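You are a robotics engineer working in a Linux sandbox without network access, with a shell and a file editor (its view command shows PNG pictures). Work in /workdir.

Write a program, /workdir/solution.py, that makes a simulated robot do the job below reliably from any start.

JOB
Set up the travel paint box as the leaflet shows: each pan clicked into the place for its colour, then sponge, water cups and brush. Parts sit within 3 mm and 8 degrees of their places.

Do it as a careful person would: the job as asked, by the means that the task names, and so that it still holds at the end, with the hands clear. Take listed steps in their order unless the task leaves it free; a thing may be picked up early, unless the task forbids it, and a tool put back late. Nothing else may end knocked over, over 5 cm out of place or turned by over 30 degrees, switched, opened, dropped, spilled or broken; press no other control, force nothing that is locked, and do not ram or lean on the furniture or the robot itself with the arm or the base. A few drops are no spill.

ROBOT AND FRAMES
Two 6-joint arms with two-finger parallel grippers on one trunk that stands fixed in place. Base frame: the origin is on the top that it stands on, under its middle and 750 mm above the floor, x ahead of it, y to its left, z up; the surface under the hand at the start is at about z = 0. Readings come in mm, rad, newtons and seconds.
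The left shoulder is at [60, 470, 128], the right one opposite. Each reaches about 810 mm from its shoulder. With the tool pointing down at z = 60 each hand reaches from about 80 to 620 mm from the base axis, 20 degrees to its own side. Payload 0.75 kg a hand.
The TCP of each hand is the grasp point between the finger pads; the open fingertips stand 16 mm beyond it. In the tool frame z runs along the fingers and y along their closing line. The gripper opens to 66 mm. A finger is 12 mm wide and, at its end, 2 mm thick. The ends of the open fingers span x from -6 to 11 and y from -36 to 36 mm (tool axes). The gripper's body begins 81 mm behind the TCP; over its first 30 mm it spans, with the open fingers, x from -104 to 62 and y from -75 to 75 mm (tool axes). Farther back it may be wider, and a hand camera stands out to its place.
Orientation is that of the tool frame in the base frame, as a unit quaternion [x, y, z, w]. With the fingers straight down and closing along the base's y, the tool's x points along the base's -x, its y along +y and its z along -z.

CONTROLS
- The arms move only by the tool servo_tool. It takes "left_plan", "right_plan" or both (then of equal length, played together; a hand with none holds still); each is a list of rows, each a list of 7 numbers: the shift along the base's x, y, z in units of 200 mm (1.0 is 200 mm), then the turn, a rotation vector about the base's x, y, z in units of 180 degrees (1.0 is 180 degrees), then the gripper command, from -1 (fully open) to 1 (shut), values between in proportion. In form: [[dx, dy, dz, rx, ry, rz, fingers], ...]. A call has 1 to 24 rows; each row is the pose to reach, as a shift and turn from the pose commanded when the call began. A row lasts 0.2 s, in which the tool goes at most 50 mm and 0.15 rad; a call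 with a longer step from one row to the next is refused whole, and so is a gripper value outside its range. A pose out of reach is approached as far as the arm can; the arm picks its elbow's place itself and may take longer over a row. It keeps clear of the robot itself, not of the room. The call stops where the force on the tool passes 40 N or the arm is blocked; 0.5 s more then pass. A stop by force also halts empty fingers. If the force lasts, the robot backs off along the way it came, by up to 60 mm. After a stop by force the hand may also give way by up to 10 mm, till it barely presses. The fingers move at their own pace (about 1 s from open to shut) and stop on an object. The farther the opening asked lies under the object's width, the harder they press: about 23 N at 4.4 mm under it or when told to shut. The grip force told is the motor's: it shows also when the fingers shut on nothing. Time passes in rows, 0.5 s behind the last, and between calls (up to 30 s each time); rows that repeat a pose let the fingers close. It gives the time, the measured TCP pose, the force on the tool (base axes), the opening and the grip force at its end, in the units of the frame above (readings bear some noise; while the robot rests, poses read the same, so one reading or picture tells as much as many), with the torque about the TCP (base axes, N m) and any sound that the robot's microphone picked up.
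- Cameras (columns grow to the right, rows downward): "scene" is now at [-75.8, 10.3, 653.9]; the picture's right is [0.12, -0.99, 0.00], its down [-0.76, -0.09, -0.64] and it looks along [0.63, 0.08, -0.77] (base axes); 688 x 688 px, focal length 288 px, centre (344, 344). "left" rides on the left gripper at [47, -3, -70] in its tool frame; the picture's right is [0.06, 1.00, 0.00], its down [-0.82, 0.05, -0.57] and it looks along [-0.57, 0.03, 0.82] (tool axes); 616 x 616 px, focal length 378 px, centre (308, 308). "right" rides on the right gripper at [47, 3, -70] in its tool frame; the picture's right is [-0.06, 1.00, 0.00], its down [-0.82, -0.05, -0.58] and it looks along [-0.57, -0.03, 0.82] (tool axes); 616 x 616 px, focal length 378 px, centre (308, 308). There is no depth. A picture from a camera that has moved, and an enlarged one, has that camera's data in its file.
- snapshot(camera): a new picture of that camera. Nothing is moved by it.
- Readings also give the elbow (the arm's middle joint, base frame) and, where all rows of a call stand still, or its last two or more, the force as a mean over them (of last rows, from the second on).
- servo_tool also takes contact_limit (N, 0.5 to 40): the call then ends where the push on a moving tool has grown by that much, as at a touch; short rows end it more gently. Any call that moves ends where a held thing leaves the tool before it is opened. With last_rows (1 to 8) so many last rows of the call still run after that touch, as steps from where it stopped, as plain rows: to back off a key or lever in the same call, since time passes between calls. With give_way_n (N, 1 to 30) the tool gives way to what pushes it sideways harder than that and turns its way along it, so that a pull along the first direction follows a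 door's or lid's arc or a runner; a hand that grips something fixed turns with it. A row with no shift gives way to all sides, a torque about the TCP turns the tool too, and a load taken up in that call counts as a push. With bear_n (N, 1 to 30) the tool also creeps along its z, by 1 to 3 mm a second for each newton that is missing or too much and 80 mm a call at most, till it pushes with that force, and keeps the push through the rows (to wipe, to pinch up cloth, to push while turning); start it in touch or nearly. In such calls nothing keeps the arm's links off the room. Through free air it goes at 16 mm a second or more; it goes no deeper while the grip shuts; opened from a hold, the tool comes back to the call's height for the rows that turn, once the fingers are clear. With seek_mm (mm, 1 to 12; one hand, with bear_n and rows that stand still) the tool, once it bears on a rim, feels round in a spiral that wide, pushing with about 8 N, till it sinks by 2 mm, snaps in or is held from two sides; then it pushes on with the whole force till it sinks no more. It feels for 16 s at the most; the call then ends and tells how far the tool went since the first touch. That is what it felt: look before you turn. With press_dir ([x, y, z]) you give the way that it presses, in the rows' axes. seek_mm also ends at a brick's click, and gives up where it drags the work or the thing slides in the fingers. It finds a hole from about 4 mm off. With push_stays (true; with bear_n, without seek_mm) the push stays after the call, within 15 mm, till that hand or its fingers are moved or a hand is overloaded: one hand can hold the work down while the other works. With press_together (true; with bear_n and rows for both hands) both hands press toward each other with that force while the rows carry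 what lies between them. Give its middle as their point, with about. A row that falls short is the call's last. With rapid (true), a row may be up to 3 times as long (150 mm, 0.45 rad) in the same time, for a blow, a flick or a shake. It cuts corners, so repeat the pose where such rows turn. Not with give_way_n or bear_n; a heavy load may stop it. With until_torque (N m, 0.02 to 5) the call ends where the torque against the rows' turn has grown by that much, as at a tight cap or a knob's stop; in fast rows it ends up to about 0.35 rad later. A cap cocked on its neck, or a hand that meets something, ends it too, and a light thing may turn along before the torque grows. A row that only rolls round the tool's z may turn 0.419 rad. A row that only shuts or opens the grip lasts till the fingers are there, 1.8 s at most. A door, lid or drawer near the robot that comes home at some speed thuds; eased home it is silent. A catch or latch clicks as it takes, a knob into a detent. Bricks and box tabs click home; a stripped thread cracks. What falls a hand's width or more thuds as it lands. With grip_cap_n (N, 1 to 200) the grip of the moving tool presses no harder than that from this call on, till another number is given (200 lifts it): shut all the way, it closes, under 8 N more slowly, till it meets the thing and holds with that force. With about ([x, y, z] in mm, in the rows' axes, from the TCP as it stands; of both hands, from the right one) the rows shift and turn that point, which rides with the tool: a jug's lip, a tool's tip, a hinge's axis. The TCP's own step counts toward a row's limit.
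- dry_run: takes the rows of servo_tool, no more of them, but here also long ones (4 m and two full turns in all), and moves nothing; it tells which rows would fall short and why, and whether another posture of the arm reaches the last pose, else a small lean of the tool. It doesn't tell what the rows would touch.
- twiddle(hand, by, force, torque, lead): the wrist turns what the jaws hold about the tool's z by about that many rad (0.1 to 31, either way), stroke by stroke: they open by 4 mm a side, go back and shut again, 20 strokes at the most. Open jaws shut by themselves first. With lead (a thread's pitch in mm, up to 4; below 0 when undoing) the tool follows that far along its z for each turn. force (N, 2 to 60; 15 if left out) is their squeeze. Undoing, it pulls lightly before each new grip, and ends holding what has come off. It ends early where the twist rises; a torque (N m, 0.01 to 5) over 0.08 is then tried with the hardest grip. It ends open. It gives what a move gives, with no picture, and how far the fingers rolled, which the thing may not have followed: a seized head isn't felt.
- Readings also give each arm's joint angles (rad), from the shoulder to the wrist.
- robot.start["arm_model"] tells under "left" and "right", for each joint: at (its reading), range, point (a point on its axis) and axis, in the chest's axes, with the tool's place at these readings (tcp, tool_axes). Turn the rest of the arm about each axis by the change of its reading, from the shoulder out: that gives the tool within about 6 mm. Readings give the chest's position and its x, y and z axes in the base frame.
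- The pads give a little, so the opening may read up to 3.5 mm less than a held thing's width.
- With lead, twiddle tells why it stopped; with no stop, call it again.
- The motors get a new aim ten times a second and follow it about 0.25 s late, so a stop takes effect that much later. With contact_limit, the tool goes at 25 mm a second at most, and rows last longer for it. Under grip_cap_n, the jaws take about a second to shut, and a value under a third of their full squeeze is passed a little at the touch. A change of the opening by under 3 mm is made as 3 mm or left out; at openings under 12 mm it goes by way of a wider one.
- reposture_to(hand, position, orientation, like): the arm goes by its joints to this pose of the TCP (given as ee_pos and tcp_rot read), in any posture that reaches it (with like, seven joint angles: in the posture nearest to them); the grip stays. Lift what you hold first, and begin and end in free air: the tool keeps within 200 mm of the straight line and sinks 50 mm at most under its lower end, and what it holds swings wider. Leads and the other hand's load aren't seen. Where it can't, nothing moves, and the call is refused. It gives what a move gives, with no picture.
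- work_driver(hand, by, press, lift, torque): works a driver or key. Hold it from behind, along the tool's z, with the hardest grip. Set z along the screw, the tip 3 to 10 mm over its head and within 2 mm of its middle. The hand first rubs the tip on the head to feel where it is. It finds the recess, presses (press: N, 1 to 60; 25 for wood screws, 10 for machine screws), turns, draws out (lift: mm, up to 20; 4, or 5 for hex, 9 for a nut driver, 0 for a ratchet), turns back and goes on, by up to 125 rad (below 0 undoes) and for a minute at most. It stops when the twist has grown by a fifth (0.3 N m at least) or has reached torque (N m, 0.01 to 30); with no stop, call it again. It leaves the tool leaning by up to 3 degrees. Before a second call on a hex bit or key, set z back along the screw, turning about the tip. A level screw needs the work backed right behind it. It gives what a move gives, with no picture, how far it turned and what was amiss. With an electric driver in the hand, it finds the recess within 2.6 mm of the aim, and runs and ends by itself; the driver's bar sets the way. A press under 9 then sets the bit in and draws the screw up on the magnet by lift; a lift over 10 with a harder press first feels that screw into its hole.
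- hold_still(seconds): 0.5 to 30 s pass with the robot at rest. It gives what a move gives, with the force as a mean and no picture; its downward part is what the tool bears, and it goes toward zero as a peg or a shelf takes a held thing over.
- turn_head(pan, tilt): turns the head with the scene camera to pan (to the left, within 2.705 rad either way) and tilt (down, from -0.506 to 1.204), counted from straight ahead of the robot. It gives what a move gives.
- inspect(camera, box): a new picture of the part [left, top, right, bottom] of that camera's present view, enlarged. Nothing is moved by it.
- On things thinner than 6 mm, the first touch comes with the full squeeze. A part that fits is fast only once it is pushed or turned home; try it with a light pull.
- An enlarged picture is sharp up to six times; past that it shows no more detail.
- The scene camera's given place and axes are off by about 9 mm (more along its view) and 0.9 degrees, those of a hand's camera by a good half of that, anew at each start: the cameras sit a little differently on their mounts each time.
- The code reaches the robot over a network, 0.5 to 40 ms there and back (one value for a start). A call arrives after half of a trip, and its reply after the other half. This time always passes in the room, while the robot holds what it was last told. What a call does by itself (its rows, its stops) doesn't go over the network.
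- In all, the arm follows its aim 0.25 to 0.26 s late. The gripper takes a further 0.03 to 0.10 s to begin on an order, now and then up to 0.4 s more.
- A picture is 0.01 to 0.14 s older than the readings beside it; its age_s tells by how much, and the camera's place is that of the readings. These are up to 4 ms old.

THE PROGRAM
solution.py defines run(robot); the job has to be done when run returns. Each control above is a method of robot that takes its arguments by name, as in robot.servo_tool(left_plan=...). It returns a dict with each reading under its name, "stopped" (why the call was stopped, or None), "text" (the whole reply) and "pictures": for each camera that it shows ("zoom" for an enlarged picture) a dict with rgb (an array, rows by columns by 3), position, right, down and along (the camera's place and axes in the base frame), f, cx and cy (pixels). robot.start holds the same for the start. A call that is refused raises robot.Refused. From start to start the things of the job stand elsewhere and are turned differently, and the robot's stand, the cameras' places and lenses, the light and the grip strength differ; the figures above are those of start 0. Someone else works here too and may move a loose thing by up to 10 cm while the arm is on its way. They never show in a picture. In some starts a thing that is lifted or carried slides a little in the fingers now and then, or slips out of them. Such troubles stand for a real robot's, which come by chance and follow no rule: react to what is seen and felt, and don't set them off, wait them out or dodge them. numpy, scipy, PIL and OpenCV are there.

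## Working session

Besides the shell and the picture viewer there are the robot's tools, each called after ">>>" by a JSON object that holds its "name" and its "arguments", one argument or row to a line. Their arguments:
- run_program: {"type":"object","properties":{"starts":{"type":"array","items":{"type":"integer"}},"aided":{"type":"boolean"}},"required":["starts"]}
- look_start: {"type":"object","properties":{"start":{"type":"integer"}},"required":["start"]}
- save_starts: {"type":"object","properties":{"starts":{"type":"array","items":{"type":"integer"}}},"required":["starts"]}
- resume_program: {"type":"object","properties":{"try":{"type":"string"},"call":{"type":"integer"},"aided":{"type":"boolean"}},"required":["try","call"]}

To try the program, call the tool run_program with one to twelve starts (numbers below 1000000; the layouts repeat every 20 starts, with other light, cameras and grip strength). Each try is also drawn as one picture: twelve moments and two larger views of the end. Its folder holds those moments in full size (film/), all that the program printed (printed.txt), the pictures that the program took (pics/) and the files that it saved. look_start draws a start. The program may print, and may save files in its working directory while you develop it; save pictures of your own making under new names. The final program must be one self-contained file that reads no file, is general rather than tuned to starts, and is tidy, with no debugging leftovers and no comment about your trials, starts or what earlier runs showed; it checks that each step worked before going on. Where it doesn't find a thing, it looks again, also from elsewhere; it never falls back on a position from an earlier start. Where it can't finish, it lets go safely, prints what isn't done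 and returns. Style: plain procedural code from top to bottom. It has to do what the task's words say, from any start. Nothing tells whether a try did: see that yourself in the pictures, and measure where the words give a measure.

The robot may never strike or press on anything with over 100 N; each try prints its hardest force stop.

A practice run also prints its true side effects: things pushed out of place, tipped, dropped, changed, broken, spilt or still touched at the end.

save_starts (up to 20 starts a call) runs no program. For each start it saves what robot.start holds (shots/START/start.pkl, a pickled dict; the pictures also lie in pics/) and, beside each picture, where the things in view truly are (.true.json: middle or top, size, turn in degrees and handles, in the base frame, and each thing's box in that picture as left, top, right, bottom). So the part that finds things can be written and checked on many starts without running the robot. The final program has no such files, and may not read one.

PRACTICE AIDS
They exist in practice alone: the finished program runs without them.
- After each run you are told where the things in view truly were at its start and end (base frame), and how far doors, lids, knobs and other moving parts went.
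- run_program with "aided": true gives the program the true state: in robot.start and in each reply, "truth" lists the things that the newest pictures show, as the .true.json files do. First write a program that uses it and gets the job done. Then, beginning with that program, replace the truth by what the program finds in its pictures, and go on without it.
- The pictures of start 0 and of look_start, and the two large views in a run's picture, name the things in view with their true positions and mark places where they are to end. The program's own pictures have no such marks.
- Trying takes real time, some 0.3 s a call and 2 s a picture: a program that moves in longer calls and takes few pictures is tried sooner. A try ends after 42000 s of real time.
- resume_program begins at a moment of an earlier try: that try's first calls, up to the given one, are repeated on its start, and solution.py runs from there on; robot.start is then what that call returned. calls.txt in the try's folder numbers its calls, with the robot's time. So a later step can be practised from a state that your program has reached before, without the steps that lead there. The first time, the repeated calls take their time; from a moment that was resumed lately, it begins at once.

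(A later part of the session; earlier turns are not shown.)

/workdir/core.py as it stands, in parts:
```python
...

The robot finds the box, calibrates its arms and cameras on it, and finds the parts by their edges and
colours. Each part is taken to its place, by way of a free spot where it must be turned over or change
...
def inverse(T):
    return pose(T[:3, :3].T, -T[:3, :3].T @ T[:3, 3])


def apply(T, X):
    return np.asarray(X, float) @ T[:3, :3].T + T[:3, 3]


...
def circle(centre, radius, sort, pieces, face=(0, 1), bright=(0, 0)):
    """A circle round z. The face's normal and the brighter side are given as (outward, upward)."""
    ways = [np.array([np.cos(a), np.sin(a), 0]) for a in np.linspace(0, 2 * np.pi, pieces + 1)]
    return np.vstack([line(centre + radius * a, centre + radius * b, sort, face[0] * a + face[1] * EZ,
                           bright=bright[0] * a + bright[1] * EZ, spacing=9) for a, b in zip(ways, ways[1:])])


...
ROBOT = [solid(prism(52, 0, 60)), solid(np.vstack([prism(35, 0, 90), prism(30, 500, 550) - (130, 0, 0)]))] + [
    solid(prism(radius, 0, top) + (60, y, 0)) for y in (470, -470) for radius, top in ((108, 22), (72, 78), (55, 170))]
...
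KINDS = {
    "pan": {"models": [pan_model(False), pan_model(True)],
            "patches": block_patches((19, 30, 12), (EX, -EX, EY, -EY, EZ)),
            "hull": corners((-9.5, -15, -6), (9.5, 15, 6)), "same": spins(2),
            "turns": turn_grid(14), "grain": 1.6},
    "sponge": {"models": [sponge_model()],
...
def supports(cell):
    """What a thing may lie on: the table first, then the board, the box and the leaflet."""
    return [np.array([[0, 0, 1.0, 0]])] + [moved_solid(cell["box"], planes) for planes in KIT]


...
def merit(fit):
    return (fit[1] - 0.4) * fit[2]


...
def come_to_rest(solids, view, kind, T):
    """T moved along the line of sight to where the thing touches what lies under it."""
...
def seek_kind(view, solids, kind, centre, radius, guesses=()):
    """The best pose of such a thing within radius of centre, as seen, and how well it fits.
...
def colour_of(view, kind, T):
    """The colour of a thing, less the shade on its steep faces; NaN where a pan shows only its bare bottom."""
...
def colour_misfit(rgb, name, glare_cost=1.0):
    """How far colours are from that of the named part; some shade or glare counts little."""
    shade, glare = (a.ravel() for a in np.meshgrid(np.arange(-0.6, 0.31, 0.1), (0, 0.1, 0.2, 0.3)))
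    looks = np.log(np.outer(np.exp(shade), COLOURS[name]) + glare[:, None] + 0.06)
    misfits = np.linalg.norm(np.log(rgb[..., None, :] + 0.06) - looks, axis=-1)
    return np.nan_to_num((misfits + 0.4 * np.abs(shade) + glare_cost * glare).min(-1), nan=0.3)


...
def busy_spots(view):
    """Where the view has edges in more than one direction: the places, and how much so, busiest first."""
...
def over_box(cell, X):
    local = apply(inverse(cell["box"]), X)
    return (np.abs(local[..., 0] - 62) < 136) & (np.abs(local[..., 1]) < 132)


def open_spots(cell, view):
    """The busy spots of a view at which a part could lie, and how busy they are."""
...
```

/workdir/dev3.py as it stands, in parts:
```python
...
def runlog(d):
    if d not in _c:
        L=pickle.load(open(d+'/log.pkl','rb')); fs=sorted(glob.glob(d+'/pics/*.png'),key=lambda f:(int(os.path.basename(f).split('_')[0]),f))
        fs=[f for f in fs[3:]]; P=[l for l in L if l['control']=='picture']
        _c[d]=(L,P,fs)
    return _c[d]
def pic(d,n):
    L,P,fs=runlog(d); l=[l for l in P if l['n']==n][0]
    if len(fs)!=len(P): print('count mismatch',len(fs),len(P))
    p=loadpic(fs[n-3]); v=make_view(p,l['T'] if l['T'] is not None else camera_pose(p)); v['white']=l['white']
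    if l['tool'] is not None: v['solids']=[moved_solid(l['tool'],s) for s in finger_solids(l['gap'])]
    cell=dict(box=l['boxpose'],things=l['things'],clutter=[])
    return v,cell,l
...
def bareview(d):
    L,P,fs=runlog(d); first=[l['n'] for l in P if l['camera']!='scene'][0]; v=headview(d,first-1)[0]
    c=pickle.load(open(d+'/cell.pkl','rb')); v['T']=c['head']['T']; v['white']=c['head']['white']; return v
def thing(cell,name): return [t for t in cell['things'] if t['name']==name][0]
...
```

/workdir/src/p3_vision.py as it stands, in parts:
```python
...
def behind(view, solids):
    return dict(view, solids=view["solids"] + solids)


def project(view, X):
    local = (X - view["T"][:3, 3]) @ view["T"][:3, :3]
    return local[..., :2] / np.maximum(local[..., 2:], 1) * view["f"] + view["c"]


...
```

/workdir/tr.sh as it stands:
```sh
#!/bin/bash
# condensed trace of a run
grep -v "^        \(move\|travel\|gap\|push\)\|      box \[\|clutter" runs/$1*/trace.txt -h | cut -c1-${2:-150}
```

```bash
cd /workdir && export OMP_NUM_THREADS=1 OPENBLAS_NUM_THREADS=1 && ./tr.sh 046_start611 | grep -n -i -E "identify|white|clutter" | cut -c1-200 | head -60; cat > t_w2.py <<'E'
from dev3 import *
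import sys
for d,true in (('runs/046_start603',(548,-150,19)),('runs/046_start611',(503,-167,19))):
    b=bareview(d); v,cell,l=pic(d,33)
    thing(cell,'white')['T']=None
    view=behind(b, supports(cell)[1:3]+ROBOT)
    spots,busy=busy_spots(view)
    i=np.argsort(np.linalg.norm((spots-true)[:,:2],axis=1))[:3]; print(d,spots[i],busy[i])
    s2,b2=open_spots(cell,view); i=np.argsort(np.linalg.norm((s2-true)[:,:2],axis=1))[:3]; print(s2[i],b2[i])
    T,share,length=seek_kind(view,supports(cell),'pan',np.array(true,float),20); T=come_to_rest(supports(cell),view,'pan',T)
    c=colour_of(view,'pan',T); print(T[:3,3],T[2,:3],share,length,merit((T,share,length)),c,colour_misfit(c,'white'))
    u=project(b,np.array([true],float))[0].astype(int); im=np.uint8(b['rgb'][max(u[1]-80,0):u[1]+80,u[0]-80:u[0]+80]); im=cv2.resize(im,None,fx=4,fy=4,interpolation=cv2.INTER_CUBIC)
    for p in project(b,apply(T,KINDS['pan']['skin'])): cv2.circle(im,tuple(int(x) for x in (p-(u-80)+.5)*4),1,(255,0,0),-1)
    cv2.imwrite('/tmp/w%s.png'%d[-3:],im[...,::-1])
cv2.imwrite('/tmp/a.png',np.hstack([cv2.imread('/tmp/w603.png'),cv2.imread('/tmp/w611.png')]))
E
timeout 300 python t_w2.py
```

```text
3:identify pic 31 missing ['white'] cpu 28
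4:identify pic 32 missing [] cpu 29
83: plan white  cpu 0 call 192 t=486
84:      seated? white False [0. 0. 0. 0. 0. 0.] share 0.00 len 0 col 4.50
85:    look pic 61 white moved [   1.9   -0.1   -0.    -0.4    0.5 -179.9] at [270.5  88.9  23.8] tilt 0 share 0.62 len 185 col 0.27
87:  PICK white FAILED
88: plan white  cpu 0 call 200 t=499
89:      seated? white False [ 0.1 -0.  -0.  -0.4  0.1  0. ] share 0.47 len 20 col 1.58
90:    look pic 62 white moved [  3.3  11.7   1.9 179.7   0.3   0.3] at [273.8 100.5  25.7] tilt 180 share 0.68 len 125 col 0.25
91:  PICK white FAILED
92: plan white  cpu 6 call 203 t=507
93:      seated? white False [-0.6  0.8  0.   0.7  2.3  2.2] share 0.36 len 24 col 0.19
94:    look pic 63 white moved [  0.3 -10.9   0.8  -1.9 168.9  -6.3] at [274.1  89.6  26.5] tilt 12 share 0.76 len 157 col 0.21
95:      seated? white False [-0.5 -1.6 -0.3  2.  -0.3  1.1] share 0.39 len 37 col 0.26
96:    look pic 64 white moved [  -3.4   -6.7   -1.2 -175.3   -2.8  -17.2] at [270.7  82.9  25.4] tilt 180 share 0.91 len 98 col 0.30
97:      seated? white False [-1.  -0.4  1.4 -1.2 -1.2 -1.8] share 0.42 len 87 col 0.44
98:    look pic 65 white NOT THERE share 0.65 len 184 col 0.70
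99:  PICK white FAILED
100:identify pic 73 missing [] cpu 41
101: plan white  cpu 7 call 220 t=539
102:    look pic 74 white moved [  -2.9   -0.1    1.4    1.4   -1.4 -179.4] at [ 507.4 -165.4   20.3] tilt 1 share 0.92 len 185 col 0.18
103:  PICK white right w19 o32 tilt 11>10 [135.6 -26.8   6. ] gap 18.2
107:    look pic 76 white moved [ 0.1  0.   0.  -0.8  0.3 -0.1] at [134.8 -26.    7.1] tilt 1 share 0.92 len 184 col 0.03
108: plan white  cpu 0 call 235 t=604
109:    look pic 77 white moved [ 1.7 -1.8  0.6  1.   0.2  0. ] at [136.5 -27.8   7.7] tilt 1 share 0.87 len 213 col 0.28
110:  PICK white left w30 o43 tilt 1>0 final gap 29.0
115:      seated? white True [ 0.3  0.   1.5  0.8 -0.5  0.1] share 0.95 len 186 col 0.02
116:    look pic 80 white SEATED
117:      seated? white True [ 0.3  0.1  1.7  1.  -1.1  0.3] share 0.92 len 141 col 0.05
118:    look pic 81 white SEATED
120:  CLICK white True
121:== INSTALL white True cpu 65 real 1149
167:identify pic 105 missing [] cpu 29
215:      seated? white True [ 0.3  0.  -0.3 -0.5  1.   0.2] share 0.91 len 131 col 0.01
243:      seated? white True [ 0.3 -0.  -0.3 -0.4  1.   0.2] share 0.93 len 131 col 0.02
277:      seated? white True [ 0.4 -0.1 -0.4 -0.5  1.1  0.1] share 0.93 len 131 col 0.02
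303:      seated? white True [ 0.4 -0.1 -0.4 -0.4  1.3  0.2] share 0.93 len 131 col 0.03
runs/046_start603 [[ 544.85 -139.6    20.  ]
 [ 521.72 -113.88   20.  ]
 [ 549.93  -72.04   20.  ]] [0.26 0.15 0.32]
[[ 544.85 -139.6    20.  ]
 [ 521.72 -113.88   20.  ]
 [ 465.42 -175.45   20.  ]] [0.26 0.15 0.2 ]
[ 550.53 -148.04   19.07] [-0.01 -0.   -1.  ] 0.845538416135943 109.714405148148 48.88198229700301 [0.98 0.95 0.88] 0.12450432863237698
runs/046_start611 [[ 494.79 -155.63   20.  ]
 [ 524.94 -156.15   20.  ]
 [ 467.5  -173.96   20.  ]] [0.18 0.13 0.22]
[[ 494.79 -155.63   20.  ]
 [ 524.94 -156.15   20.  ]
 [ 467.5  -173.96   20.  ]] [0.18 0.13 0.22]
[ 470.19 -153.77   22.78] [ 1.   -0.   -0.02] 0.59515732221099 88.08632197876405 17.190690720790666 [0.53 0.37 0.35] 0.9783879610133872
```

View /tmp/a.png

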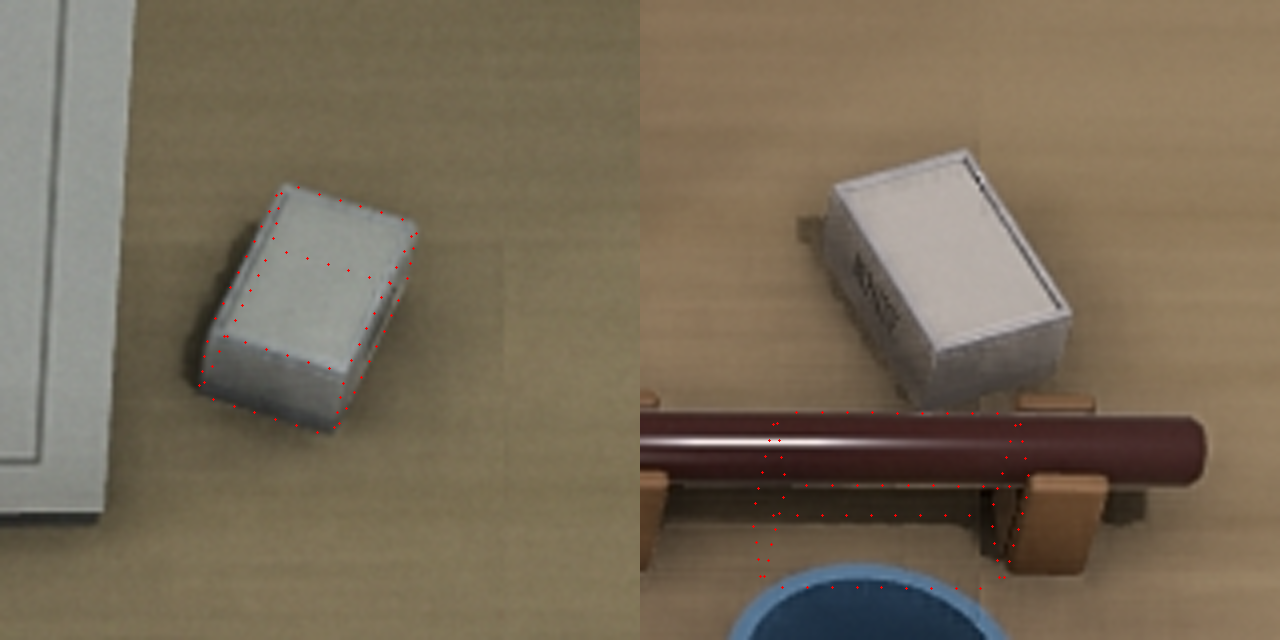

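```bash
cd /workdir && cat src/p2*.py | sed -n 1,110p; cat src/p3*.py
```

```text
# ---------------------------------------------------------------- what the things look like
# A model is a table of short edge pieces. Its columns: place, piece vector, the way to the
# brighter side (zero if unknown), the normals of the two faces that meet there, and its sort.

MARKING, OUTLINE, RIB, GROOVE, CREASE = range(5)
NONE = np.zeros(3)


def line(a, b, sort, face=EZ, other=None, bright=NONE, spacing=3.0):
    a, b = np.array(a, float), np.array(b, float)
    n = max(1, int(round(np.linalg.norm(b - a) / spacing)))
    rest = np.r_[(b - a) / n, bright, face, face if other is None else other, sort]
    return np.c_[a + np.outer((np.arange(n) + 0.5) / n, b - a), np.tile(rest, (n, 1))]


def circle(centre, radius, sort, pieces, face=(0, 1), bright=(0, 0)):
    """A circle round z. The face's normal and the brighter side are given as (outward, upward)."""
    ways = [np.array([np.cos(a), np.sin(a), 0]) for a in np.linspace(0, 2 * np.pi, pieces + 1)]
    return np.vstack([line(centre + radius * a, centre + radius * b, sort, face[0] * a + face[1] * EZ,
                           bright=bright[0] * a + bright[1] * EZ, spacing=9) for a, b in zip(ways, ways[1:])])


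def moved_model(T, model):
    vectors = model[:, 3:15].reshape(-1, 4, 3) @ T[:3, :3].T
    return np.c_[apply(T, model[:, :3]), vectors.reshape(-1, 12), model[:, 15]]


def block_model(size, sort, rounding=0.0, spacing=3.0):
    """The twelve edges of a block; a rounded edge is made of three."""
    half, rows = np.array(size) / 2, []
    bounds = np.linspace(0, np.pi / 2, 4 if rounding else 2)
    for i in range(3):
        along, u, v = np.roll(np.eye(3), -i, 0)
        for a, b in ((u, v), (u, -v), (-u, v), (-u, -v)):
            faces = np.outer(np.cos(bounds), a) + np.outer(np.sin(bounds), b)
            for face, other in zip(faces, faces[1:]):
                middle = (a + b) * (half - rounding) + rounding * unit(face + other)
                rows.append(line(middle - 0.93 * along * half, middle + 0.93 * along * half,
                                 sort, face, other, spacing=spacing))
    return np.vstack(rows)


def round_model(profile, facets, spacing=3.0):
    """The outline of a body turned about z, from its (radius, z) profile, bottom to top."""
    rows, step = [], 2 * np.pi / facets
    path = np.array([(0, profile[0][1])] + list(profile) + [(0, profile[-1][1])], float)
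    slopes = unit(np.diff(path, axis=0))
    for angle in np.arange(facets) * step:
        def at(r, z, a):
            return np.array([r * np.cos(angle + a), r * np.sin(angle + a), z])

        def normal(i, a):
            return at(slopes[i, 1], -slopes[i, 0], a)

        for i in (1, len(path) - 2):
            rows.append(line(at(*path[i], -step / 2), at(*path[i], step / 2), OUTLINE,
                             normal(i - 1, 0), normal(i, 0), spacing=9))
        for i in np.nonzero(np.diff(path[:, 1]) > 3)[0]:
            rows.append(line(at(*path[i], 0), at(*path[i + 1], 0), OUTLINE,
                             normal(i, -step / 2), normal(i, step / 2), spacing=spacing))
    return np.vstack(rows)


def block_patches(size, faces):
    """Points on these faces of a block, each with its normal; they miss the writing on a pan's label."""
    inner = np.array([(x, y, z) for x in (-0.6, 0, 0.6) for y in (-0.85, -0.72, 0.72, 0.85) for z in (-0.1, 0.1, 0.3)])
    return np.unique([np.r_[np.where(face, face, p) * size / 2, face] for face in faces for p in inner], axis=0)


def round_patches(rings):
    """Points on rings round z, each ring given as radius, height and the (outward, upward) normal."""
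    return np.array([np.r_[R @ (r, 0, z), R @ (out, 0, up)] for r, z, out, up in rings for R in spins(12)])


def pan_model(white):
    """A white body with paint sunk into its top and a label round it; both hardly show on the white pan."""
    half = np.array((9.5, 15, 6))
    rows = [block_model((19, 30, 11.9), OUTLINE)] + white * [block_model((18.5, 29.6, 11.5), CREASE)]
    for out, along in ((EX, EY), (-EX, EY), (EY, EX), (-EY, EX)):
        a, b = (out - along) * half + 1.2 * along, (out + along) * half - 1.2 * along
        if white:
            rows.append(line(a + 5.45 * EZ - 1.15 * out, b + 5.45 * EZ - 1.15 * out, GROOVE, EZ, 0.6 * EZ - 0.8 * out))
        else:
            rows.append(line(a + 6 * EZ - out, b + 6 * EZ - out, MARKING, bright=out))
            rows += [line(a + z * EZ, b + z * EZ, MARKING, out, bright=np.sign(z) * EZ) for z in (-3.0, 4.05)]
    return np.vstack(rows)


def sponge_model():
    return np.vstack([block_model((16.1, 76.4, 20), OUTLINE, 1.8, 4), block_model((15.6, 75.2, 19.6), CREASE, 0, 4)])


def cup_model():
    return np.vstack([round_model([(17.2, -14.05), (17.3, 11.9), (17.75, 11.9), (17.75, 14.05)], 36),
                      circle(14.05 * EZ, 15.55, MARKING, 36, bright=(1, 0))])


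def brush_model():
    """The brush along z, with its bristles up. But for its ferrule, it is darker than what lies behind."""
    profile = [(3.5, -71), (4.2, -69), (4.3, -8), (4.1, 22), (3.2, 48.5), (3.25, 53), (2.7, 59), (1.5, 65), (0.2, 71)]
    outline = round_model(profile, 18, 4)
    dark = (np.abs(outline[:, 2:3] - 35) > 13.5) & (outline[:, 2:3] > -70)
    outline[:, 6:9] = dark * unit(outline[:, 9:12] + outline[:, 12:15])
    return np.vstack([outline, circle(22 * EZ, 4.3, MARKING, 12, (1, 0), (0, 1)),
                      circle(48.5 * EZ, 3.2, MARKING, 12, (1, 0), (0, -1))])


def finger_model(gap):


# ---------------------------------------------------------------- fitting models to pictures

def camera_pose(picture):
    axes = np.c_[picture["right"], picture["down"], picture["along"]]
    return pose(Rotation.from_matrix(axes).as_matrix(), picture["position"])


def unclipped(rgb):
    """The picture as numbers. If much of it is burnt out to white, those parts are made brighter still."""
    burnt = np.uint8(np.min(rgb, 2) > 247)
    depth = cv2.distanceTransform(burnt, cv2.DIST_L2, 3) * (burnt.mean() > 0.08)
    return np.float32(rgb + 30 * np.minimum(depth, 2)[..., None])


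def make_view(picture, T, solids=()):
    """A picture with the pose of its camera and the solids that may hide things in it."""
    return {"rgb": unclipped(picture["rgb"]), "T": T, "f": picture["f"],
            "c": np.array([picture["cx"], picture["cy"]]) - 0.5, "solids": list(solids)}


def behind(view, solids):
    return dict(view, solids=view["solids"] + solids)


def project(view, X):
    local = (X - view["T"][:3, 3]) @ view["T"][:3, :3]
    return local[..., :2] / np.maximum(local[..., 2:], 1) * view["f"] + view["c"]


def rays(view, u):
    flat = (np.asarray(u, float) - view["c"]) / view["f"]
    return np.concatenate([flat, np.ones_like(flat[..., :1])], -1) @ view["T"][:3, :3].T


def on_level(view, u, z):
    """Where the rays through the pixels u meet the height z."""
    eye, ray = view["T"][:3, 3], rays(view, u)
    return eye + ray * (z - eye[2]) / np.minimum(ray[..., 2:], -1e-3)


def sample(image, u, blank=0):
    flat = np.clip(u, -9999, 9999).reshape(len(u), -1, 2).astype(np.float32)
    values = cv2.remap(image, flat[..., 0], flat[..., 1], cv2.INTER_LINEAR, borderValue=(blank,) * 3)
    return values.reshape(u.shape[:-1] + image.shape[2:])


def in_sight(view, X, margin=3):
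    u = project(view, X)
    seen = ((u > margin) & (u < np.array(view["rgb"].shape[1::-1]) - 1 - margin)).all(1)
    for planes in view["solids"]:
        seen &= ~hides(planes, view["T"][:3, 3], X)
    return seen


def facing(model, eyes):
    """Which edge pieces show from the eyes (given in the model's frame)."""
    to_eye = unit(eyes[..., None, :] - model[:, :3])
    a, b = (to_eye * model[:, 9:12]).sum(-1), (to_eye * model[:, 12:15]).sum(-1)
    return np.where(model[:, 15] == OUTLINE, a * b < 0, np.minimum(a, b) > 0.22)


def match_edges(view, model, T, reach):
    """Seeks each visible edge piece of the model within reach (mm) across itself.

    Gives the pieces' places, the planes through the eye in which the picture shows them,
    how strongly it shows them (0 to 1), and their lengths as seen."""
    eye = view["T"][:3, 3]
    model = model[facing(model, apply(inverse(T), eye))]
    model = model[in_sight(view, apply(T, model[:, :3]))]
    X = apply(T, model[:, :3])
    if len(X) < 6:
        return X[:0], X[:0], np.zeros(0), np.zeros(0)
    u = project(view, X)
    scale = view["f"] / ((X - eye) @ view["T"][:3, 2])
    along = project(view, X + model[:, 3:6] @ T[:3, :3].T) - u
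    across = unit(along[:, ::-1] * (1, -1))
    to_bright = ((project(view, X + model[:, 6:9] @ T[:3, :3].T) - u) * across).sum(1)
    across[to_bright < 0] *= -1
    pixel = 1 / np.median(scale)
    step = max(min(0.5 * pixel, 0.2), reach / 14)
    edge_blur, rib_blur = max(0.8 * pixel, 0.12 * reach) / step, max(0.8, pixel) / step
    is_rib = model[:, 15] == RIB
    n = int(reach / step + 3 * (rib_blur if is_rib.any() else edge_blur)) + 2
    offsets = np.arange(-n, n + 1) * step
    grid = (u[:, None, None] + (across * scale[:, None])[:, None, None] * offsets[:, None, None]
            + along[:, None, None] * np.linspace(-0.4, 0.4, 5)[:, None])
    profile = sample(view["rgb"], grid, np.nan).mean(2)
    level = gaussian_filter1d(profile, 2 * edge_blur, axis=1, truncate=2, mode="nearest")
    level = np.nanmean(np.nan_to_num(level[:, n - 1:n + 2], nan=99), axis=(1, 2))[:, None] + 20
    slope = gaussian_filter1d(profile, edge_blur, order=1, axis=1, truncate=3) * (2.5 * edge_blur)
    signed = np.abs(model[:, 6:9]).any(1)[:, None]
    response = np.where(signed, (slope.mean(2) + slope.max(2)) / 2, np.sqrt((slope ** 2).mean(2)) * 1.2)
    thin = max(0.25, 0.9 * pixel) / step
    for sort, blur, gain in ((RIB, rib_blur, -4), (GROOVE, thin, 12), (CREASE, 1.5 * thin, -10)):
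        chosen = model[:, 15] == sort
        if chosen.any():
            ridge = gain * blur ** 2 * gaussian_filter1d(profile[chosen].mean(2), blur, order=2, axis=1, truncate=3.5)
            response[chosen] = np.maximum(ridge, 1.5 * response[chosen]) if sort == CREASE else ridge
    response = np.nan_to_num(response / level)
    low, mid, high = response[:, :-2], response[:, 1:-1], response[:, 2:]
    offsets = offsets[1:-1]
    strength = np.clip(mid, 0, None) ** 2 / (mid ** 2 + 0.08 ** 2)
    strength *= (mid >= low) & (mid > high) & (np.abs(offsets) <= reach)
    best = np.arange(len(u)), np.argmax(strength * (1 + 0.3 * np.tanh(mid)) / (1 + (offsets / reach) ** 2), 1)
    low, mid, high = low[best], mid[best], high[best]
    shift = offsets[best[1]] + step * np.clip((low - high) / (2 * (low - 2 * mid + high) - 1e-9), -1, 1)
    found = u + across * (shift * scale)[:, None]
    planes = unit(np.cross(rays(view, found), rays(view, found + along)))
    return X, planes, strength[best], np.linalg.norm(along, axis=1) / scale


def fit_model(view, model, T, reaches, prior=None, spread=(30, 30, 30, 1, 1, 1)):
    """Refines the pose T of a model, held to the prior within spread (mm and rad).

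    Gives the pose, the share of the visible edge length that fits, and that length."""
    eye, prior, spread = view["T"][:3, 3], T if prior is None else prior, np.array(spread, float)
    pixel = np.linalg.norm(T[:3, 3] - eye) / view["f"]
    for reach in reaches:
        reach = max(reach, 1.5 * pixel)
        X, planes, strength, length = match_edges(view, model, T, reach)
        if len(X) == 0:
            return T, 0.0, 0.0
        local = apply(inverse(T), X)
        for noise in (reach / 2, reach / 3, reach / 5):
            X = apply(T, local)
            miss = ((X - eye) * planes).sum(1)
            J = np.c_[planes, np.cross(X - T[:3, 3], planes)]
            weight = strength * length / (noise ** 2 + miss ** 2) / 6
            H = (J.T * weight) @ J + np.diag(spread ** -2)
            T = nudged(T, -np.linalg.solve(H, J.T @ (weight * miss) + difference(T, prior) / spread ** 2))
    miss = ((apply(T, local) - eye) * planes).sum(1)
    fits = strength * np.exp(-0.5 * (miss / max(0.3, 0.6 * pixel)) ** 2)
    return T, (fits * length).sum() / length.sum(), length.sum()


def edge_maps(view, centre, cell, half):
    """Edge strength round centre on a coarse grid: 16 signed and 8 unsigned directions."""
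    eye = view["T"][:3, 3]
    far, z = np.linalg.norm(centre - eye), unit(centre - eye)
    x = unit(np.cross(view["T"][:3, 1], z))
    R = np.c_[x, np.cross(z, x), z]
    fine = (np.arange(4 * (2 * half + 1)) - 4 * half - 1.5) * cell / 4
    X = centre + fine[None, :, None] * R[:, 0] + fine[:, None, None] * R[:, 1]
    image = cv2.GaussianBlur(sample(view["rgb"], project(view, X), np.nan), (0, 0), 0.85)
    level = cv2.blur(np.nan_to_num(image.mean(2), nan=99), (5, 5))[..., None] + 20
    gx, gy = (np.nan_to_num(cv2.Sobel(image, cv2.CV_32F, *d) / level) * 0.35 for d in ((1, 0), (0, 1)))
    total = (gx ** 2 + gy ** 2).sum(2) + 1e-6
    maps = np.zeros((24, 2 * half + 1, 2 * half + 1), np.float32)
    for k in range(8):
        g = gx * np.float32(np.cos(k * np.pi / 8)) + gy * np.float32(np.sin(k * np.pi / 8))
        power = (g ** 2).sum(2)
        strength = power / (power + 3 * 0.08 ** 2) * (power / total) ** 3
        rising = g.sum(2) > 0
        for i, m in ((k, strength * rising), (k + 8, strength * ~rising), (k + 16, strength)):
            wide = 0.6 * cv2.dilate(m, np.ones((8, 8))) + 0.4 * cv2.dilate(m, np.ones((4, 4)))
            maps[i] = wide[2::4, 2::4]
    return maps, R, far


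def propose(view, model, turns, centre, radius, cell, count):
    """The poses within radius of centre, as seen, in which the model best meets the edges."""
    own = int(1.2 * np.linalg.norm(model[:, :3], axis=1).max() / cell) + 1
    free = int(np.ceil(radius / cell))
    maps, R, far = edge_maps(view, centre, cell, own + free)
    local = np.einsum("ji,hjk->hik", R, turns).astype(np.float32)
    h, k = np.nonzero(facing(model, -far * local[:, 2]))
    X, D, B = (np.einsum("nij,nj->ni", local[h], model[k, i:i + 3].astype(np.float32)) for i in (0, 3, 6))
    u = X[:, :2] * far / (far + X[:, 2:])
    D, B = (V[:, :2] - V[:, 2:] * u / far for V in (D, B))
    across = D[:, ::-1] * (1, -1)
    across[(across * B).sum(1) < 0] *= -1
    way = np.round(np.arctan2(across[:, 1], across[:, 0]) * 8 / np.pi).astype(int) % 16
    way = np.where(np.abs(B).any(1), way, 16 + way % 8)
    at = np.clip(np.round(u / cell).astype(int) + own, 0, 2 * own)
    used, column = np.unique(np.ravel_multi_index((way, at[:, 1], at[:, 0]), (24, 2 * own + 1, 2 * own + 1)),
                             return_inverse=True)
    windows = np.lib.stride_tricks.sliding_window_view(maps - 0.4, (2 * free + 1,) * 2, axis=(1, 2))
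    windows = windows[np.unravel_index(used, windows.shape[:3])].reshape(len(used), -1)
    lengths = csr_matrix((np.linalg.norm(D, axis=1).astype(np.float32), (h, column)), (len(turns), len(used)))
    scores = lengths @ windows
    shifts = (np.stack(np.unravel_index(scores.argmax(1), (2 * free + 1,) * 2), 1) - free) * cell
    poses = []
    for i in np.argsort(-scores.max(1))[:40 * count]:
        T = pose(turns[i], centre + R[:, 1] * shifts[i, 0] + R[:, 0] * shifts[i, 1])
        if all(np.linalg.norm(T[:3, 3] - P[:3, 3]) > 3 * cell or T[:3, 2] @ P[:3, 2] < 0.93
               or abs(T[:3, 1] @ P[:3, 1]) < 0.96 for P in poses):
            poses.append(T)
        if len(poses) == count:
            break
    return poses


def turn_grid(spins, step=15):
    """Orientations: z axes all over the sphere, each with so many spins in half a turn."""
    turns = []
    for tilt in np.radians(np.arange(0, 181, step)):
        ways = max(1, int(round(360 * np.sin(tilt) / step)))
        for way in np.arange(ways) * 2 * np.pi / ways:
            lean = turn(way * EZ) @ turn(tilt * EY)
            turns += [lean @ turn(a * EZ) for a in np.arange(spins) * np.pi / spins]
    return np.array(turns)
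```

```bash
cd /workdir && cat t_surv.py; cat dev2.py | head -40; sed -n '/plan white/,/identify pic 73/p' runs/046_start611/trace.txt | cut -c1-170 | head -70
```

```text
from dev2 import *
import time,sys,core
_st=core.sight_things
def st(*a):
    global SG; r=_st(*a); SG=r; return r
core.sight_things=st
for s in range(int(sys.argv[1]),int(sys.argv[2])):
    cell,truth,v=mosaic(s); t0=time.time(); v['white']=white_of(cell,[v])
    spots=survey(cell,v); msg=[]
    for th in cell['things']:
        c=[t for t in truth if th['name'].split()[-1]==t['name'].split()[0] or th['kind']!='pan' and th['kind'] in t['name']]
        if th['T'] is None: msg.append(th['name']+' MISSING'); continue
        t=min(c,key=lambda t:np.linalg.norm(th['T'][:3,3]-t['centre'])); d=th['T'][:3,3]-t['centre']; tilt=np.degrees(np.arccos(th['T'][2,2]))
        if th['kind']=='sponge': tilt=min(tilt,180-tilt)
        if np.abs(d).max()>4.5 or th['kind']!='brush' and abs(tilt-t['tilt'])>9: msg.append('%s off %s tilt %.0f/%d'%(th['name'],d,tilt,t['tilt']))
    extra=[(x['kind'],x['T'][:2,3].round(),round(x['merit'])) for x in SG if not any(x['T'] is th['T'] for th in cell['things'])]
    print(s,'%.0fs'%(time.time()-t0),len(spots),msg,'extra',extra,'least merit %.0f'%min(x['merit'] for x in SG if any(x['T'] is th['T'] for th in cell['things'])),flush=True)
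from dev import loadpic,pics,show,glob,pickle,json,os
from core import *
def overlay(view,items,scale=1,crop=None):
    im=np.uint8(view['rgb']).copy()
    if scale!=1: im=cv2.resize(im,None,fx=scale,fy=scale,interpolation=cv2.INTER_CUBIC)
    for model,T,col in items:
        m=model[facing(model,apply(inverse(T),view['T'][:3,3]))]
        if not len(m): continue
        X=apply(T,m[:,:3]); X=X[in_sight(view,X)]
        for u in project(view,X): cv2.circle(im,tuple(int(a) for a in np.round(((u+.5)*scale-.5)*8)),9,col,-1,cv2.LINE_AA,3)
    if crop is not None:
        X,w=crop; u=(project(view,np.array(X,float))*scale); r=w*scale*view['f']/np.linalg.norm(X-view['T'][:3,3])
        im=cv2.getRectSubPix(im,(int(2*r),int(2*r)),(float(u[0]),float(u[1])))
    return im
def logged(d):
    L=[l for l in pickle.load(open(d+'/log.pkl','rb')) if l['pics']]
    return list(zip(L,pics(d)[3:]))
def shots(d):
    L=[l for l in pickle.load(open(d+'/log.pkl','rb')) if l['control']=='picture']
    return list(zip(L,pics(d)[3:]))
def topview(v,T,z,x0,x1,y0,y1,s,grid=None):
    xs=np.arange(x1,x0,-1/s); ys=np.arange(y1,y0,-1/s)
    X=np.stack(np.broadcast_arrays(xs[:,None],ys[None,:],z),-1).astype(float)
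    im=np.uint8(sample(v['rgb'],project(v,apply(T,X))).clip(0,255))
    return ruled(im,x0,x1,y0,y1,s,grid) if grid else im
def ruled(im,x0,x1,y0,y1,s,grid):
    im=np.ascontiguousarray(im)
    for x in np.arange(np.ceil(x0/grid)*grid,x1,grid):
        r=int(round((x1-x)*s)); im[r:r+1,::4]=(255,0,0); cv2.putText(im,'%g'%x,(0,r),0,.4,(255,255,0),1)
    for y in np.arange(np.ceil(y0/grid)*grid,y1,grid):
        c=int(round((y1-y)*s)); im[::4,c:c+1]=(255,0,0); cv2.putText(im,'%g'%y,(c,12),0,.4,(255,255,0),1)
    return im
BOXY={0:90,1:140,3:90,8:-10}
def scene_views(s):
    P=pics(f'runs/004_start{s}')[3:]
    v=make_view(P[4],camera_pose(P[4])); true=pose(p=(292,BOXY[s],18))
    B=find_box(v,true,40,.05); fix=true@inverse(B)
    return [make_view(p,fix@camera_pose(p)) for p in P],true,B
def gathered(s):
    d=f'runs/01{3 if s<30 else 4}_start{s}'; g=pickle.load(open(d+'/g.pkl','rb')); P=pics(d)[3:]
 plan white  cpu 0 call 192 t=486
        travel left True [ 1.1 -0.6  0.8  0.   0.1  0.1]
      box [-0.2  0.1  1.3 -0.3 -0.   0.1] share 0.83 len 1290
      seated? white False [0. 0. 0. 0. 0. 0.] share 0.00 len 0 col 4.50
    look pic 61 white moved [   1.9   -0.1   -0.    -0.4    0.5 -179.9] at [270.5  88.9  23.8] tilt 0 share 0.62 len 185 col 0.27
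        gap 43 -> 43.5 0.2
        move True [ 0.4 -1.3 -0.3  0.1  0.4  0.3] F [-0.3 -0.3  0.6] z 42
        gap 0 -> 0.0 25.9
        gap 43 -> 43.0 0.0
        move True [-0.7  0.5 -1.   0.1  0.3  0. ] F [ 0.1  0.1 -2.4] z 74
      LETGO dz 0.0 F 1.0 gap 0.0 ff 25.9 | dz 0.3 F -0.7 gap 0.0 ff 26.1 | dz 0.6 F -0.3 gap 43.0 ff 0.0
  PICK white FAILED
 plan white  cpu 0 call 200 t=499
        travel left True [ 0.1 -0.1 -0.3 -0.1  0.1 -0.4]
      box [ 3.1 -0.4  1.4 -0.1  0.3  0. ] share 0.82 len 1336
      seated? white False [ 0.1 -0.  -0.  -0.4  0.1  0. ] share 0.47 len 20 col 1.58
    look pic 62 white moved [  3.3  11.7   1.9 179.7   0.3   0.3] at [273.8 100.5  25.7] tilt 180 share 0.68 len 125 col 0.25
  PICK white FAILED
 plan white  cpu 6 call 203 t=507
        travel left True [-0.5  0.2 -0.1  0.   0.  -0.3]
      box [-0.4 -0.1  0.8 -0.2 -0.1  0. ] share 0.83 len 1501
      seated? white False [-0.6  0.8  0.   0.7  2.3  2.2] share 0.36 len 24 col 0.19
    look pic 63 white moved [  0.3 -10.9   0.8  -1.9 168.9  -6.3] at [274.1  89.6  26.5] tilt 12 share 0.76 len 157 col 0.21
        travel left True [ 0.5 -0.3 -0.2 -0.1 -0.   0.1]
      box [ 0.4  0.3  1.1 -0.  -0.2  0.1] share 0.79 len 1390
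      seated? white False [-0.5 -1.6 -0.3  2.  -0.3  1.1] share 0.39 len 37 col 0.26
    look pic 64 white moved [  -3.4   -6.7   -1.2 -175.3   -2.8  -17.2] at [270.7  82.9  25.4] tilt 180 share 0.91 len 98 col 0.30
        travel left True [ 0.3 -1.5  0.8 -0.1  0.   0.1]
      box [ 0.2 -0.2  1.7 -0.2 -0.2 -0. ] share 0.80 len 1462
      seated? white False [-1.  -0.4  1.4 -1.2 -1.2 -1.8] share 0.42 len 87 col 0.44
    look pic 65 white NOT THERE share 0.65 len 184 col 0.70
  PICK white FAILED
        travel left True [-0.1  0.4  1.1  0.   0.3  0. ]
      box [-0.5  0.7  0.1  0.1  0.1  0.1] share 0.78 len 2354
identify pic 73 missing [] cpu 41
 plan white  cpu 7 call 220 t=539
        travel right True [-0.3 -0.5 -0.5 -0.1 -0.   0.1]
    look pic 74 white moved [  -2.9   -0.1    1.4    1.4   -1.4 -179.4] at [ 507.4 -165.4   20.3] tilt 1 share 0.92 len 185 col 0.18
        gap 32 -> 32.0 0.1
        move True [-1.4 -1.1 -1.2  0.1  0.  -0.3] F [-0.2 -0.1  1.6] z 36
        gap 0 -> 18.2 15.9
        move True [ 0.2 -0.1 -0.1 -0.1  0.1 -0.1] F [-0.5 -0.3 -2.1] z 61
  PICK white right w19 o32 tilt 11>10 [135.6 -26.8   6. ] gap 18.2
        travel right True [-1.1  0.7 -0.2  0.  -0.  -0.1]
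    held pic 75 [ 0.2  0.1 -1.3 -0.2  0.3 -0.1] share 0.85 len 146 gap 18.2
      stop at -1.5
        move True [-0.9  0.7  2.6  0.2  0.   0.2] F [ 0.3  0.  14.5] z 18
        gap 25 -> 25.0 0.1
        move True [-0.1  0.8  0.7  0.1  0.1  0.2] F [-0.2 -1.9 -1.8] z 55
      LETGO dz 0.0 F 14.5 gap 18.2 ff 15.8 | dz -0.1 F 0.4 gap 18.0 ff 15.6 | dz 0.1 F -1.3 gap 25.0 ff 0.1
    look pic 76 white moved [ 0.1  0.   0.  -0.8  0.3 -0.1] at [134.8 -26.    7.1] tilt 1 share 0.92 len 184 col 0.03
 plan white  cpu 0 call 235 t=604
        travel right True [-0.  -0.5 -0.4 -0.1  0.  -0.2]
        travel left True [-0.   0.2  1.4 -0.1  0.2  0.1]
    look pic 77 white moved [ 1.7 -1.8  0.6  1.   0.2  0. ] at [136.5 -27.8   7.7] tilt 1 share 0.87 len 213 col 0.28
        gap 43 -> 43.2 0.1
        move True [-0.3  0.1  1.4  0.1 -0.   0.1] F [ 0.5 -1.4  0.9] z 24
        gap 0 -> 29.0 15.8
        move True [-0.5 -1.  -0.6  0.1  0.  -0.1] F [-0.1  0.3 -2.2] z 49
  PICK white left w30 o43 tilt 1>0 final gap 29.0
        travel left True [ 1.6 -0.7 -0.  -0.1 -0.2  0.1]
    held pic 78 [-0.1 -0.1 -1.1  0.1  0.2 -0.1] share 0.86 len 182 gap 29.0
      box [-0.5 -0.1  1.  -0.3  0.4 -0.1] share 0.73 len 1363
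        move True [ 0.2 -0.7 -0.6  0.  -0.   0.3] F [ 0.6 -0.7  1.7] z 48
    held pic 79 [-0.  -0.1 -1.1 -0.2  0.5  0. ] share 0.92 len 182 gap 29.0
      box [-0.1 -0.3  1.2 -0.4  0.3  0.1] share 0.74 len 1344
      stop at -1.5
        move True [ 0.2 -0.3  3.  -0.3 -0.3  0.1] F [-0.1  1.3 11.4] z 37
        gap 36 -> 36.0 0.2
        move True [-0.5 -0.2 -0.4  0.   0.1 -0.1] F [ 0.1  0.3 -1.7] z 75
```

```bash
cd /workdir && export OMP_NUM_THREADS=1 OPENBLAS_NUM_THREADS=1 && cat > t_w3.py <<'E'
from dev3 import *
import re
for d in sorted(glob.glob('runs/0[2-4]*')):
    if not all(os.path.exists(d+'/'+f) for f in ('trace.txt','cell.pkl','log.pkl')): continue
    T=open(d+'/trace.txt').read().split('\n')
    if not T[0].startswith('calibrate') and not any(l.startswith('calibrate') for l in T[:200]): continue
    b=None
    for i,l in enumerate(T):
        m=re.match(r'\s+look pic (\d+) (white|grey) (moved|SEATED)',l)
        if not m: continue
        n=int(m.group(1)); name=m.group(2)
        try:
            L,P,fs=runlog(d); nxt=[x for x in P if x['n']==n+1][0]; th=[t for t in nxt['things'] if t['name']==name][0]
            cell=dict(box=nxt['boxpose'])
            if th['T'] is None or not over_box(cell,th['T'][:3,3]): continue
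            if m.group(3)=='SEATED' and n%7: continue
            if b is None: b=bareview(d)
            v,_,_=pic(d,n)
            c,cb=colour_of(v,'pan',th['T']),colour_of(b,'pan',th['T'])
            after=[x.strip()[:30] for x in T[i+1:i+40] if 'PICK' in x][:1] if m.group(3)=='moved' else ''
            print(d[5:],n,name,m.group(3),apply(inverse(cell['box']),th['T'][:3,3]).round(),'tilt %.0f'%np.degrees(np.arccos(th['T'][2,2])),c,'ratio',c/cb,after,flush=True)
        except Exception as e: print(d,n,'ERR',repr(e)[:60]); break
    _c=None; import dev3; dev3._c.clear()
E
timeout 550 python t_w3.py > /tmp/w3.txt 2>&1; grep -v SEATED /tmp/w3.txt | cut -c1-170 | head -70; grep SEATED /tmp/w3.txt | cut -c1-150 | head -40
```

```text
021_start68 84 grey moved [-27. -30.   5.] tilt 0 [0.6  0.61 0.61] ratio [0.71 0.72 0.71] ['PICK green right w30 o43 tilt ']
022_start105 259 white moved [27. 62.  2.] tilt 1 [1.04 1.02 0.95] ratio [1.04 1.02 0.96] ['PICK white left w30 o43 tilt 1']
022_start105 260 white moved [28. 62.  1.] tilt 1 [1.17 1.16 1.09] ratio [1.16 1.15 1.1 ] ['PICK white left w30 o43 tilt 1']
022_start105 261 white moved [27. 62.  1.] tilt 1 [1.16 1.14 1.07] ratio [1.16 1.15 1.08] ['PICK white left w30 o43 tilt 1']
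022_start105 264 white moved [27. 62.  1.] tilt 0 [1.3  1.26 1.2 ] ratio [1.3  1.27 1.2 ] ['PICK white left w30 o43 tilt 1']
022_start105 265 white moved [27. 62.  1.] tilt 1 [1.11 1.08 1.03] ratio [1.11 1.09 1.04] ['PICK white left w30 o43 tilt 1']
022_start105 266 white moved [27. 62.  1.] tilt 1 [1.23 1.2  1.13] ratio [1.23 1.22 1.15] ['PICK white left w30 o43 tilt 1']
022_start105 269 white moved [27. 61.  1.] tilt 0 [1.15 1.12 1.05] ratio [1.14 1.11 1.04] ['PICK white left w30 o43 tilt 1']
022_start105 270 white moved [28. 62.  1.] tilt 1 [1.16 1.14 1.07] ratio [1.15 1.14 1.06] ['PICK white left w30 o43 tilt 1']
022_start105 271 white moved [28. 61.  1.] tilt 1 [1.21 1.2  1.13] ratio [1.2  1.18 1.11] ['PICK white left w30 o43 tilt 1']
022_start105 274 white moved [28. 61.  1.] tilt 1 [1.14 1.13 1.07] ratio [1.13 1.12 1.05] ['PICK white left w30 o43 tilt 1']
022_start105 275 white moved [27. 61.  1.] tilt 1 [1.1  1.08 1.01] ratio [1.09 1.07 1.01] ['PICK white left w30 o43 tilt 1']
022_start105 276 white moved [28. 61.  1.] tilt 1 [1.14 1.11 1.05] ratio [1.12 1.1  1.04] ['PICK white left w30 o43 tilt 1']
022_start105 279 white moved [27. 62.  1.] tilt 1 [1.24 1.21 1.14] ratio [1.24 1.22 1.14] ['PICK white left w30 o43 tilt 1']
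022_start105 280 white moved [27. 62.  1.] tilt 1 [1.13 1.11 1.04] ratio [1.13 1.11 1.05] ['PICK white left w30 o43 tilt 1']
022_start105 281 white moved [27. 62.  1.] tilt 1 [1.11 1.08 1.02] ratio [1.11 1.1  1.02] ['PICK white left w30 o43 tilt 1']
022_start105 284 white moved [27. 61.  1.] tilt 1 [1.16 1.14 1.06] ratio [1.16 1.14 1.06] ['PICK white left w30 o43 tilt 1']
022_start105 285 white moved [27. 61.  1.] tilt 1 [1.13 1.11 1.05] ratio [1.13 1.12 1.04] ['PICK white left w30 o43 tilt 1']
022_start105 286 white moved [27. 61.  1.] tilt 1 [1.16 1.15 1.08] ratio [1.42 1.37 1.24] ['PICK white left w30 o43 tilt 1']
022_start105 289 white moved [27. 61.  1.] tilt 1 [1.13 1.11 1.04] ratio [1.14 1.11 1.03] ['PICK white left w30 o43 tilt 1']
022_start105 290 white moved [27. 61.  1.] tilt 1 [1.16 1.13 1.07] ratio [1.2  1.16 1.07] ['PICK white left w30 o43 tilt 1']
022_start105 291 white moved [27. 61.  1.] tilt 1 [1.19 1.17 1.09] ratio [1.18 1.17 1.09] ['PICK white left w30 o43 tilt 1']
022_start105 294 white moved [27. 61.  2.] tilt 1 [1.12 1.09 1.03] ratio [1.12 1.1  1.03] ['PICK white left w30 o43 tilt 1']
022_start105 295 white moved [27. 61.  1.] tilt 0 [1.05 1.03 0.97] ratio [1.04 1.02 0.96] ['PICK white left w30 o43 tilt 1']
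022_start105 296 white moved [27. 61.  1.] tilt 1 [1.22 1.2  1.12] ratio [1.22 1.2  1.12] ['PICK white left w30 o43 tilt 1']
022_start105 299 white moved [27. 61.  1.] tilt 1 [1.17 1.14 1.07] ratio [1.17 1.15 1.08] ['PICK white left w30 o43 tilt 1']
022_start105 300 white moved [26. 61.  1.] tilt 1 [1.26 1.24 1.17] ratio [1.56 1.52 1.39] ['PICK white left w30 o43 tilt 1']
022_start105 301 white moved [27. 61.  1.] tilt 1 [1.21 1.19 1.11] ratio [1.26 1.24 1.14] ['PICK white left w30 o43 tilt 1']
022_start105 304 white moved [27. 61.  1.] tilt 0 [1.15 1.13 1.05] ratio [1.15 1.13 1.05] ['PICK black right w19 o32 tilt ']
046_start603 103 white moved [27. -3. 13.] tilt 34 [0.86 0.85 0.86] ratio [0.91 0.9  0.9 ] ['PICK white FAILED']
046_start611 61 white moved [-27.  -5.   6.] tilt 0 [0.74 0.75 0.76] ratio [0.76 0.76 0.77] ['PICK white FAILED']
046_start611 62 white moved [-27.   7.   8.] tilt 180 [0.79 0.8  0.81] ratio [0.52 0.53 0.54] ['PICK white FAILED']
046_start611 63 white moved [-26.  -3.   9.] tilt 12 [0.84 0.84 0.83] ratio [0.94 0.93 0.92] ['PICK white FAILED']
046_start611 64 white moved [-30. -10.   7.] tilt 180 [nan nan nan] ratio [nan nan nan] ['PICK white FAILED']
020_start61 91 grey SEATED [-27. -30.   4.] tilt 1 [0.69 0.7  0.7 ] ratio [0.73 0.74 0.74] 
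020_start63 70 white SEATED [27. 62.  3.] tilt 1 [1.13 1.11 1.04] ratio [1.12 1.09 1.03] 
020_start78 98 grey SEATED [-27. -30.   4.] tilt 0 [0.7  0.71 0.71] ratio [0.73 0.75 0.74] 
020_start80 112 grey SEATED [-27. -30.   3.] tilt 0 [0.7  0.71 0.71] ratio [0.71 0.72 0.72] 
021_start66 105 grey SEATED [-27. -30.   4.] tilt 0 [0.69 0.71 0.7 ] ratio [0.73 0.75 0.74] 
021_start67 84 grey SEATED [-27. -30.   3.] tilt 0 [0.71 0.71 0.73] ratio [0.73 0.73 0.74] 
021_start70 84 grey SEATED [-27. -30.   4.] tilt 0 [0.6 0.6 0.6] ratio [0.6  0.61 0.61] 
021_start85 84 grey SEATED [-27. -30.   4.] tilt 0 [0.58 0.59 0.59] ratio [0.6  0.61 0.61] 
022_start111 70 white SEATED [27. 62.  3.] tilt 1 [1.18 1.16 1.09] ratio [1.21 1.18 1.1 ] 
022_start115 63 white SEATED [27. 62.  3.] tilt 1 [1.22 1.19 1.11] ratio [1.19 1.15 1.09] 
022_start115 84 grey SEATED [-27. -30.   4.] tilt 1 [0.56 0.58 0.58] ratio [0.56 0.57 0.58] 
022_start117 70 white SEATED [27. 62.  4.] tilt 0 [1.08 1.06 1.  ] ratio [1.26 1.23 1.12] 
022_start117 91 grey SEATED [-27. -30.   4.] tilt 0 [0.55 0.56 0.57] ratio [0.57 0.59 0.58] 
022_start119 63 white SEATED [27. 62.  4.] tilt 0 [1.17 1.14 1.08] ratio [1.17 1.15 1.09] 
022_start120 84 white SEATED [27. 62.  3.] tilt 1 [1.12 1.1  1.05] ratio [1.1  1.1  1.04] 
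022_start120 105 grey SEATED [-27. -30.   4.] tilt 0 [0.64 0.65 0.63] ratio [0.65 0.67 0.66] 
023_start105 70 white SEATED [27. 62.  3.] tilt 1 [1.15 1.12 1.05] ratio [1.36 1.33 1.22] 
023_start108 63 white SEATED [27. 62.  3.] tilt 0 [0.87 0.86 0.8 ] ratio [0.99 0.97 0.91] 
023_start108 84 grey SEATED [-27. -30.   4.] tilt 0 [0.7 0.7 0.7] ratio [0.77 0.78 0.78] 
023_start117 70 white SEATED [27. 62.  4.] tilt 0 [1.09 1.07 1.01] ratio [1.29 1.26 1.16] 
023_start117 91 grey SEATED [-27. -30.   4.] tilt 0 [0.62 0.63 0.64] ratio [0.71 0.71 0.72] 
023_start125 63 white SEATED [27. 62.  3.] tilt 0 [1.14 1.11 1.04] ratio [1.15 1.12 1.04] 
023_start62 91 grey SEATED [-27. -30.   4.] tilt 0 [0.69 0.7  0.7 ] ratio [0.73 0.74 0.74] 
026_start117 70 white SEATED [27. 62.  4.] tilt 0 [1.18 1.15 1.08] ratio [1.34 1.3  1.2 ] 
026_start131 91 grey SEATED [-27. -30.   4.] tilt 0 [0.63 0.64 0.65] ratio [0.65 0.66 0.67] 
026_start137 77 white SEATED [27. 62.  4.] tilt 0 [1.09 1.07 1.01] ratio [1.08 1.05 0.99] 
026_start139 63 white SEATED [27. 62.  4.] tilt 0 [1.2  1.17 1.09] ratio [1.36 1.33 1.21] 
026_start140 112 grey SEATED [-27. -30.   4.] tilt 0 [0.68 0.69 0.7 ] ratio [0.72 0.74 0.74] 
026_start143 70 white SEATED [27. 62.  3.] tilt 1 [1.23 1.2  1.12] ratio [1.2  1.17 1.09] 
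026_start145 70 white SEATED [27. 62.  3.] tilt 1 [1.17 1.14 1.07] ratio [1.15 1.13 1.06] 
029_start148 63 white SEATED [27. 62.  3.] tilt 0 [0.85 0.83 0.77] ratio [1.02 0.97 0.89] 
029_start148 84 grey SEATED [-27. -30.   3.] tilt 0 [0.53 0.54 0.53] ratio [0.6  0.61 0.6 ] 
029_start158 105 grey SEATED [-27. -30.   4.] tilt 0 [0.6  0.61 0.61] ratio [0.65 0.65 0.66] 
029_start161 105 grey SEATED [-27. -30.   4.] tilt 1 [0.66 0.67 0.67] ratio [0.7  0.72 0.71] 
029_start163 98 grey SEATED [-27. -30.   4.] tilt 1 [0.56 0.57 0.57] ratio [0.57 0.58 0.58] 
029_start165 84 grey SEATED [-27. -30.   4.] tilt 0 [0.67 0.68 0.67] ratio [0.79 0.79 0.79] 
033_start1001 70 white SEATED [27. 62.  3.] tilt 1 [1.12 1.1  1.03] ratio [1.18 1.15 1.08] 
033_start1004 70 white SEATED [27. 62.  3.] tilt 1 [1.17 1.14 1.07] ratio [1.24 1.17 1.08] 
033_start1005 84 grey SEATED [-27. -30.   4.] tilt 0 [0.62 0.63 0.64] ratio [0.67 0.68 0.69] 
033_start1007 84 white SEATED [27. 62.  4.] tilt 0 [1.15 1.13 1.06] ratio [1.27 1.23 1.14] 
```

```bash
cd /workdir && for d in runs/0[2-4]*; do [ -f $d/trace.txt ] && grep -m1 "^identify" $d/trace.txt | sed "s|^|$d |"; done > /tmp/id.txt; wc -l /tmp/id.txt; grep -v "missing \[\]" /tmp/id.txt; for d in runs/0[2-4]*; do [ -f $d/trace.txt ] && grep "^identify" $d/trace.txt | tail -n +2 | grep -v "missing \[\]" | sed "s|^|$d |"; done | cut -c1-120 | awk '{print $1, $6, $7, $8}' | sort | uniq -c | head -30
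```

```text
112 /tmp/id.txt
runs/021_start66 identify pic 31 missing ['brush'] cpu 19
runs/046_start603 identify pic 31 missing ['white'] cpu 29
runs/046_start611 identify pic 31 missing ['white'] cpu 28
     40 runs/020_start65 ['brush'] cpu 0
     39 runs/020_start65 ['brush'] cpu 1
      3 runs/020_start65 ['brush'] cpu 2
      3 runs/020_start65 ['brush'] cpu 3
      3 runs/020_start65 ['sponge', 'brush'] cpu
      3 runs/022_start105 ['purple'] cpu 0
      6 runs/022_start105 ['purple'] cpu 1
      1 runs/022_start105 ['purple'] cpu 11
      1 runs/022_start105 ['purple'] cpu 18
      2 runs/022_start105 ['purple'] cpu 2
      2 runs/022_start105 ['purple'] cpu 4
      1 runs/022_start105 ['purple'] cpu 8
```

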